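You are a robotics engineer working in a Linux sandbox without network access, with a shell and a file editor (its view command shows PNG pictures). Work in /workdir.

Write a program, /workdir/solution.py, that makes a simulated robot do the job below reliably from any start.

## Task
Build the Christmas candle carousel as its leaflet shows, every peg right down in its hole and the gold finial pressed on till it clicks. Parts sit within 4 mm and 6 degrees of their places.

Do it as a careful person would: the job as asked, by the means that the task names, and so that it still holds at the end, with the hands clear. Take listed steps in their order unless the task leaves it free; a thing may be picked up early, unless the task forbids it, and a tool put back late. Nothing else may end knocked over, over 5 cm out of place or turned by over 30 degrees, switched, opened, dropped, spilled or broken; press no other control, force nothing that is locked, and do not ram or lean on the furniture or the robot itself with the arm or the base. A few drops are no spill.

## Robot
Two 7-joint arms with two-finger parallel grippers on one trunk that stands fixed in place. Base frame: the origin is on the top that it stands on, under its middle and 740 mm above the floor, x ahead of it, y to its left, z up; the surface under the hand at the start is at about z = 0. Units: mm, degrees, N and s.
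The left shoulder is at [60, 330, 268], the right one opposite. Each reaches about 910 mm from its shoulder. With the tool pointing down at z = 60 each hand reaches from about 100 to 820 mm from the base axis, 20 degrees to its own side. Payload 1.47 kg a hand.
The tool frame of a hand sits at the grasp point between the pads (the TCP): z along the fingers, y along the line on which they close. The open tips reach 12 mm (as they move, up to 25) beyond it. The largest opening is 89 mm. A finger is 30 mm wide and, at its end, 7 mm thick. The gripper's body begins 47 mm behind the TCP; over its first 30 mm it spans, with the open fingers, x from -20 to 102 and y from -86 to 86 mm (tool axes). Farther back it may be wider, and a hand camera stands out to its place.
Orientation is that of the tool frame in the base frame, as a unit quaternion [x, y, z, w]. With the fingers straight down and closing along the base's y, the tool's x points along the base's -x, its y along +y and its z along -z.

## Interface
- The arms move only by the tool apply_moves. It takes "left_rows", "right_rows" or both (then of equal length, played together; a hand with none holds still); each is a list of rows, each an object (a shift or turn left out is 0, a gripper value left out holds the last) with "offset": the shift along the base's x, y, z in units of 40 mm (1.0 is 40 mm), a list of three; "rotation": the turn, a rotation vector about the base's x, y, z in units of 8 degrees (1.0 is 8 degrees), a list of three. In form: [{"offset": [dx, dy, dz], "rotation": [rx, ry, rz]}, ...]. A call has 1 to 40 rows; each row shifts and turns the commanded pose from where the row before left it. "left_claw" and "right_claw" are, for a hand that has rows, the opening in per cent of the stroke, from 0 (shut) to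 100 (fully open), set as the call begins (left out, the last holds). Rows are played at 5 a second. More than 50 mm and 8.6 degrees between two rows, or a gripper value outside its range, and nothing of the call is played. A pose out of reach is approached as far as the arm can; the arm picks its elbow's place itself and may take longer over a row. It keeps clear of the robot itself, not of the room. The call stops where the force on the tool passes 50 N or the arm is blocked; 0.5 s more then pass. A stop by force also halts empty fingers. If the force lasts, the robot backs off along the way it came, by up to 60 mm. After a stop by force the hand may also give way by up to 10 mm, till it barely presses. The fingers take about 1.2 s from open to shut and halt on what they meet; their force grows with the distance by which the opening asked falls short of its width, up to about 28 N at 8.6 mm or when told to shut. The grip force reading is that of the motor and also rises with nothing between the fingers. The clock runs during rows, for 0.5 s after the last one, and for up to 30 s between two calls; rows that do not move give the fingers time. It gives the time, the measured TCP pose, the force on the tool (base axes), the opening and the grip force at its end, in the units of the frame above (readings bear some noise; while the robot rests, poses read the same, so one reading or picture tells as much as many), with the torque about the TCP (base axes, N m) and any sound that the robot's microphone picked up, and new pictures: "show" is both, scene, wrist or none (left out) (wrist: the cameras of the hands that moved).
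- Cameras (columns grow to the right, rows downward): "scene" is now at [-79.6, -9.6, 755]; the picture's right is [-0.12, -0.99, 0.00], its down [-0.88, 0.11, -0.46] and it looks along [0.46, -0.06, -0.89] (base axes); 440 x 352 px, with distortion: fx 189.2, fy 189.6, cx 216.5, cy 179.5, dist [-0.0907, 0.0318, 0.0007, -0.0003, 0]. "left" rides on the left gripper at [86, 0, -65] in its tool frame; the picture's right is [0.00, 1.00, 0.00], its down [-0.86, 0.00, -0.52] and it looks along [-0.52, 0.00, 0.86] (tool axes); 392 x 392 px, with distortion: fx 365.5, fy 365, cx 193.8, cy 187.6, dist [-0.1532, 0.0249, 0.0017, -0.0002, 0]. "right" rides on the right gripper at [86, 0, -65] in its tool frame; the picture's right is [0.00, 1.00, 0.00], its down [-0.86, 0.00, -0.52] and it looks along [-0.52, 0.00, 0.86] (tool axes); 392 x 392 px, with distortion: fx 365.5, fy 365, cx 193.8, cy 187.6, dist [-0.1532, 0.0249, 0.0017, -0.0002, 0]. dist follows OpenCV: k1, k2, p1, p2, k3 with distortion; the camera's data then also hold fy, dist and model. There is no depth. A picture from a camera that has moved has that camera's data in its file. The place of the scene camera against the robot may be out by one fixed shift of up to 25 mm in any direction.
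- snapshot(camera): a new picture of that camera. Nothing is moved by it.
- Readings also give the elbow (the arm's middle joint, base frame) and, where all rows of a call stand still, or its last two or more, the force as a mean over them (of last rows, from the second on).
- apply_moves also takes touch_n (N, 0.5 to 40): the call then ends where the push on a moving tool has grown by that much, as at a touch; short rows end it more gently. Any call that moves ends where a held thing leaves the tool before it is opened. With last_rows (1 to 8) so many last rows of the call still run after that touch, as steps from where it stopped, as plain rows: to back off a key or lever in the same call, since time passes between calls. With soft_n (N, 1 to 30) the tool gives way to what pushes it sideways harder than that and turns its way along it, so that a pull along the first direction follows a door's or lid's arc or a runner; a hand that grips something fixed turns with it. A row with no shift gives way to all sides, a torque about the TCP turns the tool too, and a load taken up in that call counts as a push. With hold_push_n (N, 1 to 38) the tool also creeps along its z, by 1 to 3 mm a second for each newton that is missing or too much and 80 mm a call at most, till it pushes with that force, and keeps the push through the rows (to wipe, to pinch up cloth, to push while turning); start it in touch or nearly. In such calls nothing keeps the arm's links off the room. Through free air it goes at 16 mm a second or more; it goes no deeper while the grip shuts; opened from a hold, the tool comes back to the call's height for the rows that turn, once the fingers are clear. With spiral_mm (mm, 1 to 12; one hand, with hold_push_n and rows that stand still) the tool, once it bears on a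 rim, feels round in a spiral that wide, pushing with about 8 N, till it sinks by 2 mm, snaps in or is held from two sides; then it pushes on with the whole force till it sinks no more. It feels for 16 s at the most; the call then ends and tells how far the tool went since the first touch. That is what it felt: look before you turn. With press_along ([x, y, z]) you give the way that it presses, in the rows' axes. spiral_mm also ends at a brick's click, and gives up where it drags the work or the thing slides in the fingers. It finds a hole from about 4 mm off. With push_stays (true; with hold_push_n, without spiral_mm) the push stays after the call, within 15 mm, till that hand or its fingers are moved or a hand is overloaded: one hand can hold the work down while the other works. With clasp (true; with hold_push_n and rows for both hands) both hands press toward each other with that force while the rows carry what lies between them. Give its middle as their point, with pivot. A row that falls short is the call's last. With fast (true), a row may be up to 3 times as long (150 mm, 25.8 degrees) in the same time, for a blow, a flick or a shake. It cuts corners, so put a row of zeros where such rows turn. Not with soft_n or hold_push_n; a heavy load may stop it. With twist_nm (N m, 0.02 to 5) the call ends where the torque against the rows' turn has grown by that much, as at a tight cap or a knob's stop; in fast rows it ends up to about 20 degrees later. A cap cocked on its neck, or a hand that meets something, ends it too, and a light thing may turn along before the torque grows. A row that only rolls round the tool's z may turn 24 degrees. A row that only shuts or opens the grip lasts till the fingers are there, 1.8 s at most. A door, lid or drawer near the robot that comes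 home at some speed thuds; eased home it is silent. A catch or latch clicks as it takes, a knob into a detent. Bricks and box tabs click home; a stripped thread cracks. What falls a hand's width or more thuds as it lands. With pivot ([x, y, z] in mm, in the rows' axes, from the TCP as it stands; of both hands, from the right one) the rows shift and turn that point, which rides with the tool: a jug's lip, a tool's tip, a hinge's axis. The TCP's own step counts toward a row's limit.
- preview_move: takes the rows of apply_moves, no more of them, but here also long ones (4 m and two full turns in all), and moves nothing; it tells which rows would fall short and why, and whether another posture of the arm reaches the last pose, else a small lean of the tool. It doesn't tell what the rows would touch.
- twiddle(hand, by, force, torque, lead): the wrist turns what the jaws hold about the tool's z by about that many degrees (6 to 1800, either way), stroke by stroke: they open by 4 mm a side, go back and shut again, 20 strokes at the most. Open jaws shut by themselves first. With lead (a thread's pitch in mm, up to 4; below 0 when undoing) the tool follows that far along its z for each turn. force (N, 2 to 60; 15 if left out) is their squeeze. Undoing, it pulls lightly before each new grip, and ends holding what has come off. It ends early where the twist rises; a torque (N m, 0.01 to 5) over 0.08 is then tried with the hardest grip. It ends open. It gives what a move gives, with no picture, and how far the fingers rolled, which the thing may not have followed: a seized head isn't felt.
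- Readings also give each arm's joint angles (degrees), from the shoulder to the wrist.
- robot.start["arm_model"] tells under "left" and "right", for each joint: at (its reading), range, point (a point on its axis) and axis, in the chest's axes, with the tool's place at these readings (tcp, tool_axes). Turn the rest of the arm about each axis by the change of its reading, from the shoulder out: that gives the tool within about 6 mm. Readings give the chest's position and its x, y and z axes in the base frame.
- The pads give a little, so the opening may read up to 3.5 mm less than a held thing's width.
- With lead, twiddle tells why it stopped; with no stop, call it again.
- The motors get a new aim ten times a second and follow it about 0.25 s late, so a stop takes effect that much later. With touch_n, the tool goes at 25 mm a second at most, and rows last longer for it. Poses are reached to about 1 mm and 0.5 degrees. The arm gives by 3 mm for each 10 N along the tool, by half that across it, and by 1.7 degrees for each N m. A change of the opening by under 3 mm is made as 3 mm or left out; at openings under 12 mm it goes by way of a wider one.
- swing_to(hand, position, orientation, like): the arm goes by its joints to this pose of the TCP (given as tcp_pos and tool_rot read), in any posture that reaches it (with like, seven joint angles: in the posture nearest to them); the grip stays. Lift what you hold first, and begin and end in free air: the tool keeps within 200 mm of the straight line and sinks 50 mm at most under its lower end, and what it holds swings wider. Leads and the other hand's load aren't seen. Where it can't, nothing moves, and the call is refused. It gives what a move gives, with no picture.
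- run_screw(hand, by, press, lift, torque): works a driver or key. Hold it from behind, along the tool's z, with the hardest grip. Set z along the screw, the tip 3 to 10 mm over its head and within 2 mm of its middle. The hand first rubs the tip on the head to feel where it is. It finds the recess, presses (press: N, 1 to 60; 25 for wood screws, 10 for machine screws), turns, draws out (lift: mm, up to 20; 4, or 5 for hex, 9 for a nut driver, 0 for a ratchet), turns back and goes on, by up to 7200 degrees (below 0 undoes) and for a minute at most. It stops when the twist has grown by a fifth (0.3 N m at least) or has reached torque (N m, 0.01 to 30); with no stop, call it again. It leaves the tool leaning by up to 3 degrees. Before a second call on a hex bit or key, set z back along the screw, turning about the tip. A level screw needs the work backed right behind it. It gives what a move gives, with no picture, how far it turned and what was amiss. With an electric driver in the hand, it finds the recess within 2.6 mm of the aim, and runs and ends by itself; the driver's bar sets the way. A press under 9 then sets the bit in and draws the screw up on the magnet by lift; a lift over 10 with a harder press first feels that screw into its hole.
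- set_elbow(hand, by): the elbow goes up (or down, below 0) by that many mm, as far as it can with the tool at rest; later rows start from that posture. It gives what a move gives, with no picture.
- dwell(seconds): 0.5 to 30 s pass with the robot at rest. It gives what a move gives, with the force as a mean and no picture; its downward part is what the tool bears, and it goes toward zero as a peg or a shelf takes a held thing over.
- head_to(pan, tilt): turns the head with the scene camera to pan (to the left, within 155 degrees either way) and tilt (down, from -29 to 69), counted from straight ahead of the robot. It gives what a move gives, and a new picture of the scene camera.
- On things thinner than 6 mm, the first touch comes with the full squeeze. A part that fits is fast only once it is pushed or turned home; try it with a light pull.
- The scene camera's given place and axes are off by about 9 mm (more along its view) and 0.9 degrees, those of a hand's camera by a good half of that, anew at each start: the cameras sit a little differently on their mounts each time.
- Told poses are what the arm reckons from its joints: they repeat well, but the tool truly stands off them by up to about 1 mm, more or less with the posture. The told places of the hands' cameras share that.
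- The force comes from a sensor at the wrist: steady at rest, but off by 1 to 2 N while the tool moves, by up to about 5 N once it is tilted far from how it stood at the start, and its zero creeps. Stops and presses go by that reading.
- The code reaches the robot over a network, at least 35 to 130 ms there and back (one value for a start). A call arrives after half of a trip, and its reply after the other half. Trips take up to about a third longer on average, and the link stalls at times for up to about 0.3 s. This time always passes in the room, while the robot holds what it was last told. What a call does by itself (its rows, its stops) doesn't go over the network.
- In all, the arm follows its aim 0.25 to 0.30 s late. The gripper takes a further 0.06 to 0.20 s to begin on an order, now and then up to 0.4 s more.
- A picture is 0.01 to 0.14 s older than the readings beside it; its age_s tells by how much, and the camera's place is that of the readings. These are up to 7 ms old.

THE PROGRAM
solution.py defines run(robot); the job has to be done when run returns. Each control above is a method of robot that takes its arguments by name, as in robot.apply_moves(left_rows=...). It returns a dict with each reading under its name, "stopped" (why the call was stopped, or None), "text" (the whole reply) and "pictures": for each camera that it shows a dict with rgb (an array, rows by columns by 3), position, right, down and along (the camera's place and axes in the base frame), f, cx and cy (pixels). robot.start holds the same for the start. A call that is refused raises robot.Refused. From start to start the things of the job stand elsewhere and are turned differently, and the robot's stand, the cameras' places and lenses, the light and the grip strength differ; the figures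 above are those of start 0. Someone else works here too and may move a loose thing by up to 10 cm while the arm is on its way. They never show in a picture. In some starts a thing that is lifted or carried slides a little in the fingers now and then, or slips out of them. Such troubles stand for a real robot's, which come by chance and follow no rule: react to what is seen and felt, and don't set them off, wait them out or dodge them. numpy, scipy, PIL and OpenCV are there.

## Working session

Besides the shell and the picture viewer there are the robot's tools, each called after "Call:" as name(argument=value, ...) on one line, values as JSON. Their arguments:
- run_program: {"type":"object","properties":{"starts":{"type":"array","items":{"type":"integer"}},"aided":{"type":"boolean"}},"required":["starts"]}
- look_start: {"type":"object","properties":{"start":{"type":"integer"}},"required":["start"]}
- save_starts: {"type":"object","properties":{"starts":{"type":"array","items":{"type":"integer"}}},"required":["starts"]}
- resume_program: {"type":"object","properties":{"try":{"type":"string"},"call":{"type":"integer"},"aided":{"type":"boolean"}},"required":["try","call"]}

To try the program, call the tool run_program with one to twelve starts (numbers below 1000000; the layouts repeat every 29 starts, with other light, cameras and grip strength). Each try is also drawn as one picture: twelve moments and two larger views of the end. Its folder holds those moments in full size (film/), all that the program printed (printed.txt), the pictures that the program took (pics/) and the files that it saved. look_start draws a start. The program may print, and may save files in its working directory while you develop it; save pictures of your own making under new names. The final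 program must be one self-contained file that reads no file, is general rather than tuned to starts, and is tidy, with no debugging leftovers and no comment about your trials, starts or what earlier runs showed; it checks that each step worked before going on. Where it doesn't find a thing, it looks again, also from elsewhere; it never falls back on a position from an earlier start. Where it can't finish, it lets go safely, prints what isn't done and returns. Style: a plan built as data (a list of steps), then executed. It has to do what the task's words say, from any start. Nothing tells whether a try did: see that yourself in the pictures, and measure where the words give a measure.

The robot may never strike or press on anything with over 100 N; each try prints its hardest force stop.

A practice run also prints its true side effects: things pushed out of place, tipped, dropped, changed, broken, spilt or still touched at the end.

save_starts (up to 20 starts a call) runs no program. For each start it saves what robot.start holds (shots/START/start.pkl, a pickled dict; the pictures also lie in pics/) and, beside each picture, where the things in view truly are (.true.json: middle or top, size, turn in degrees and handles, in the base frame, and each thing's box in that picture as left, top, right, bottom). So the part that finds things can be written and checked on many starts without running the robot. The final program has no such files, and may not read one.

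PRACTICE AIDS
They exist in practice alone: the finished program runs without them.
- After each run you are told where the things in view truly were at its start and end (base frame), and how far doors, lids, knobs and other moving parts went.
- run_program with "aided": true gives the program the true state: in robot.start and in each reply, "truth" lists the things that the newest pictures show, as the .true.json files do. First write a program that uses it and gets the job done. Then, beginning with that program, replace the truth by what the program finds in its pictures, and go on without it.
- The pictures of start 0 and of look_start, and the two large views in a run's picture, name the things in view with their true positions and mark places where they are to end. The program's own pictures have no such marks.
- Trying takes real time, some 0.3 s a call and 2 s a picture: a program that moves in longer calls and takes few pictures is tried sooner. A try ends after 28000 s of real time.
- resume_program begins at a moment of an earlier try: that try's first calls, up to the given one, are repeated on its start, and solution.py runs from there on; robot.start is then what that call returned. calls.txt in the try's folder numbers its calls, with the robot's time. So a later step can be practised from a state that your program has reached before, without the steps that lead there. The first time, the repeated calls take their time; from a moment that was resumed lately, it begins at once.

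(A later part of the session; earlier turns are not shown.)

```bash
cd /workdir; grep -rhi -E "sound|click|thud|microph" runs/*/printed.txt | sort | uniq -c | head; cat dev/e6.py | head -80; ls tmp; cat dev/v9.py | head -40
```

```text
def best(c,T,q0):
    Q=c.postures(T); Q=Q[(c.slack(Q)>8)&(Q[:,5]>0)&(np.abs(Q[:,2])<100)]
    if not len(Q): return None
    L=c.links(Q); e=L[:,3,:3,:3]@c.points[3]+L[:,3,:3,3]
    return Q[np.argmin(-e[:,2]/100+((Q[:,[0,2,4,6]]/175)**4).sum(1)+np.abs(Q-q0).max(1)/200)]
def run(robot):
    b=Bot(robot); np.set_printoptions(precision=1,suppress=True,linewidth=160)
    C={h:Chain(robot.start['arm_model'][h],np.array(robot.start['chest position'])) for h in HANDS}
    def J(h): return np.array(b.last[h+'_joint angles'])
    def sw(h,T):
        q=best(C[h],T,J(h))
        b.swing(h,T[:3,3],T[:3,:3],**({} if q is None else dict(like=list(map(float,q)))))
    def go(h,T,**k): return b.go(h,T[:3,3],T[:3,:3],**k)
    def cur(h): return pose(*b.pose(h))
    def hi(T,z=380): T=T.copy(); T[2,3]=z; return T
    def park(h): sw(h,shift(290,470*SIDE[h],430)@turn('z',30*SIDE[h])@DOWN)
    def rep(h,n,G,goal):
        r=b.last; print('  ',n,(cur(h)@inv(G))[:3,3]-goal[:3,3],'F',r[h+'_force'],r['stopped'],{k:r[k] for k in r if 'sound' in k})
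    def do(h,n,P,G,goal,w,depth=14,off=(0,0),high=380,press=20):
        print(n,off); T=P@G; claw=min(100,(w+16)/.89)
        sw(h,hi(T@shift(z=-70),high)); go(h,T@shift(z=-70),claw=claw); b.snap(h,n+'_pre'); go(h,T,step=15)
        print('   w',b.grip(h,0)); b.snap(h,n+'_grip')
        go(h,shift(z=25)@T,step=8); go(h,hi(T,high))
        D=shift(*off)@goal@G
        sw(h,hi(D,max(high,D[2,3]+60))); go(h,shift(z=depth+8)@D); go(h,shift(z=depth+4)@D); b.snap(h,n+'_hover'); rep(h,'hover',G,goal)
        b.last=robot.apply_moves(**{h+'_rows':[dict(offset=[0,0,-.05])]*min(40,(depth+14)//2)},touch_n=5); rep(h,'touch',G,goal)
        b.last=robot.apply_moves(**{h+'_rows':[{}]*10},hold_push_n=press,press_along=[0,0,-1]); rep(h,'press',G,goal)
        if n in('fin','tt'): print(b.last['text'])
        if (cur(h)@inv(G))[2,3]-goal[2,3]>4:
            b.last=robot.apply_moves(**{h+'_rows':[{}]*10},hold_push_n=press,spiral_mm=5,press_along=[0,0,-1]); rep(h,'spiral',G,goal); print(b.last['text'][:300], b.last['text'][-300:])
        b.snap(h,n+'_in'); b.grip(h,(w+7)/.89); go(h,cur(h)@shift(z=-70)); b.snap(h,n+'_post'); go(h,hi(cur(h),max(high,cur(h)[2,3])))
    for h in HANDS:
        p=b.pose(h)[0]; b.go(h,[min(p[0],380),p[1],420],DOWN)
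    park('right')
    B=shift(309.8,-122.2,0)@turn('z',-90.4); Z=lambda a:turn('z',a)
    at=lambda xy,z:shift(*moved(B,(*xy,z)))
    try:
        do('left','tt',shift(182.3,81.7)@Z(-71.6),shift(z=42)@Z(71.6)@DOWN,B@shift(z=30),26,high=300)
        park('left')
        do('right','tree0',shift(575.3,-217.7),shift(z=40)@DOWN,at(FIGURE_HOLES[1],32),28,high=300)
        do('right','tree1',shift(177,-277.6)@Z(90),shift(z=40)@DOWN,at(FIGURE_HOLES[0],32)@Z(120),28,off=(1.5,0),high=300)
        do('right','toad',shift(146.3,-92.5),shift(z=52)@DOWN,at(FIGURE_HOLES[2],32),30,off=(0,2.5),high=300)
        for i,(xy,k,off) in enumerate((((251.3,-269.7),1,(0,0)),((321,-267.4),0,(2,0)),((390.9,-265.7),2,(0,3.5)))):
            do('right',f'pil{i}',shift(*xy,7.5),shift(z=128)@DOWN,at(PILLAR_HOLES[k],14),17,off=off)
        for i,(xy,k,off) in enumerate((((382.9,-318.6),1,(0,0)),((432.8,-317.2),2,(2,0)),((482.5,-316),0,(0,3.5)))):
            do('right',f'can{i}',shift(*xy,6)@Z(90),shift(z=78)@DOWN,at(CANDLE_CUPS[k],12)@Z(wrap(30+120*k-90.4+180)),14,off=off)
        do('right','crown',shift(527.4,-454.8)@Z(149.9+120),shift(z=37)@Z(90)@DOWN,B@shift(z=143),28)
        do('right','spin',shift(460.9,-264.1,6),shift(z=157)@DOWN,at((0,0),45),12,depth=24,high=400)
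        park('right')
        do('left','hub',shift(254.2,213.5)@Z(168.5+120),shift(z=24)@Z(90)@DOWN,B@shift(z=190),58,depth=36)
        F=pose((527.68,389.61,7.7))@Z(179.2)@turn('y',85)
        G=shift(z=25.5)@turn('y',-42)@DOWN@shift(10,0,-19)
        print((F@G))
        do('left','fin',F,G,at((0,0),214)@Z(-60),20,depth=14,press=35)
        for i,(x,y) in enumerate(((370.6,239.8),(371.3,185.9),(372.2,78.1),(372.7,24.3))):
            do('left',f'vane{i}',shift(x,y,26),shift(15,0,26.5)@DOWN,B@shift(z=190)@VANE_HOLES[i],12,depth=17,off=((0,0),(1.5,0),(0,2.5),(0,0))[i])
    finally: b.save()
a.png
b.png
cal0.pkl
m0.png
m1.png
m2.png
surv.pkl
from common import *
S=pickle.load(open('/workdir/tmp/surv.pkl','rb')); by={s.name:s for s in NAMES.values()}
plots=[np.full((500,500,3),255,np.uint8) for _ in range(2)]; data={}
for st,run in ((0,'008'),(6,'008'),(9,'008'),(15,'008'),(0,'004')):
    M,T=S[st]; V,_=load(f'{run}_start{st}',M); T=[Thing(by[n],p) for n,p in T]
    if st==0: T+=[Thing(STAND,shift(356.9,-293.3)@turn('z',1.4)),Thing(RACK,shift(395.4,158.5)@turn('z',.4)),Thing(LEAFLET,shift(507,74)@turn('z',-4)),Thing(FINIAL,pose((527.68,389.61,7.7))@turn('z',179.2)@turn('y',84))]+[Thing(VANE,shift(x,y,26)) for x,y in ((371.3,185.9),(372.2,78.1),(372.7,24.3))]
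    ms=[]
    for k,v in V.items():
        if k.startswith(('scene','arm')): continue
        g=np.array([(x,y,0) for x in range(100,600,12) for y in range(-450,500,12)],float)+(0,T[0].pose[1,3],0); g=g[v.shows(g,T)]
        if len(g)<100: continue
        im=cv2.GaussianBlur(v.image,(0,0),1); c=np.log(sampled(im,v.pixels(g)[None])[0]+4); f=lambda c:np.c_[c[:,0]-c[:,1],c[:,1]-c[:,2],c[:,1]]
        m=np.median(f(c),0); data.setdefault('mat',[]).append(f(c)[::10]-m); ms.append(m)
        for t in T:
            sol=t.shape.solids[0]; P=moved(t.pose,sol.surface(t.shape.step*1.5)); P=P[v.shows(P,T)]
            if len(P)<5: continue
            mask=np.zeros(v.valid.shape,np.uint8); cv2.fillConvexPoly(mask,v.silhouettes(t.shape,t.pose)[0][1].round().astype(np.int32),1); mask=cv2.erode(mask,np.ones((5,5)))
            u=v.pixels(P); u=u[mask[u[:,1].astype(int),u[:,0].astype(int)]>0]
            if len(u): data.setdefault(t.shape.name,[]).append(f(np.log(sampled(im,u[None])[0].clip(0)+4))-m)
    print(st,np.array(ms)[[0,2,4,-5,-3,-1]].round(2).tolist())
for n,d in data.items():
    d=np.vstack(d); print(f'{n:10}',len(d),*[np.percentile(d[:,i],[3,15,50,85,97]) for i in range(3)])
```

```bash
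cd /workdir; ls runs/009_start0/pics | head -8; cat runs/009_start0/pics/$(ls runs/009_start0/pics | grep json | sed -n 5p); df -h . | tail -1; du -sh runs; ls runs/002_start0/pics runs/003_start0/pics | head -60
```

```text
000_left.json
000_left.png
000_right.json
000_right.png
000_scene.json
000_scene.png
007_left.json
007_left.png
{"position": [95.3, 82.4, 106.4], "right": [0.0021, 1.0, -0.0042], "down": [0.8543, 0.0004, 0.5198], "along": [0.5198, -0.0047, -0.8543], "f": 365.5, "cx": 193.8, "cy": 187.6, "fy": 365.0, "dist": [-0.1532, 0.0249, 0.0017, -0.0002, 0], "model": "radial", "age_s": 0.029}/dev/vda        252G  1.7G   80G   2% /
210M	runs
runs/002_start0/pics:
000_left.json
000_left.png
000_right.json
000_right.png
000_scene.json
000_scene.png

runs/003_start0/pics:
000_left.json
000_left.png
000_right.json
000_right.png
000_scene.json
000_scene.png
003_left.json
003_left.png
005_left.json
005_left.png
008_left.json
008_left.png
010_left.json
010_left.png
012_left.json
012_left.png
014_left.json
014_left.png
017_left.json
017_left.png
019_left.json
019_left.png
021_left.json
021_left.png
024_left.json
024_left.png
026_left.json
026_left.png
028_left.json
028_left.png
```

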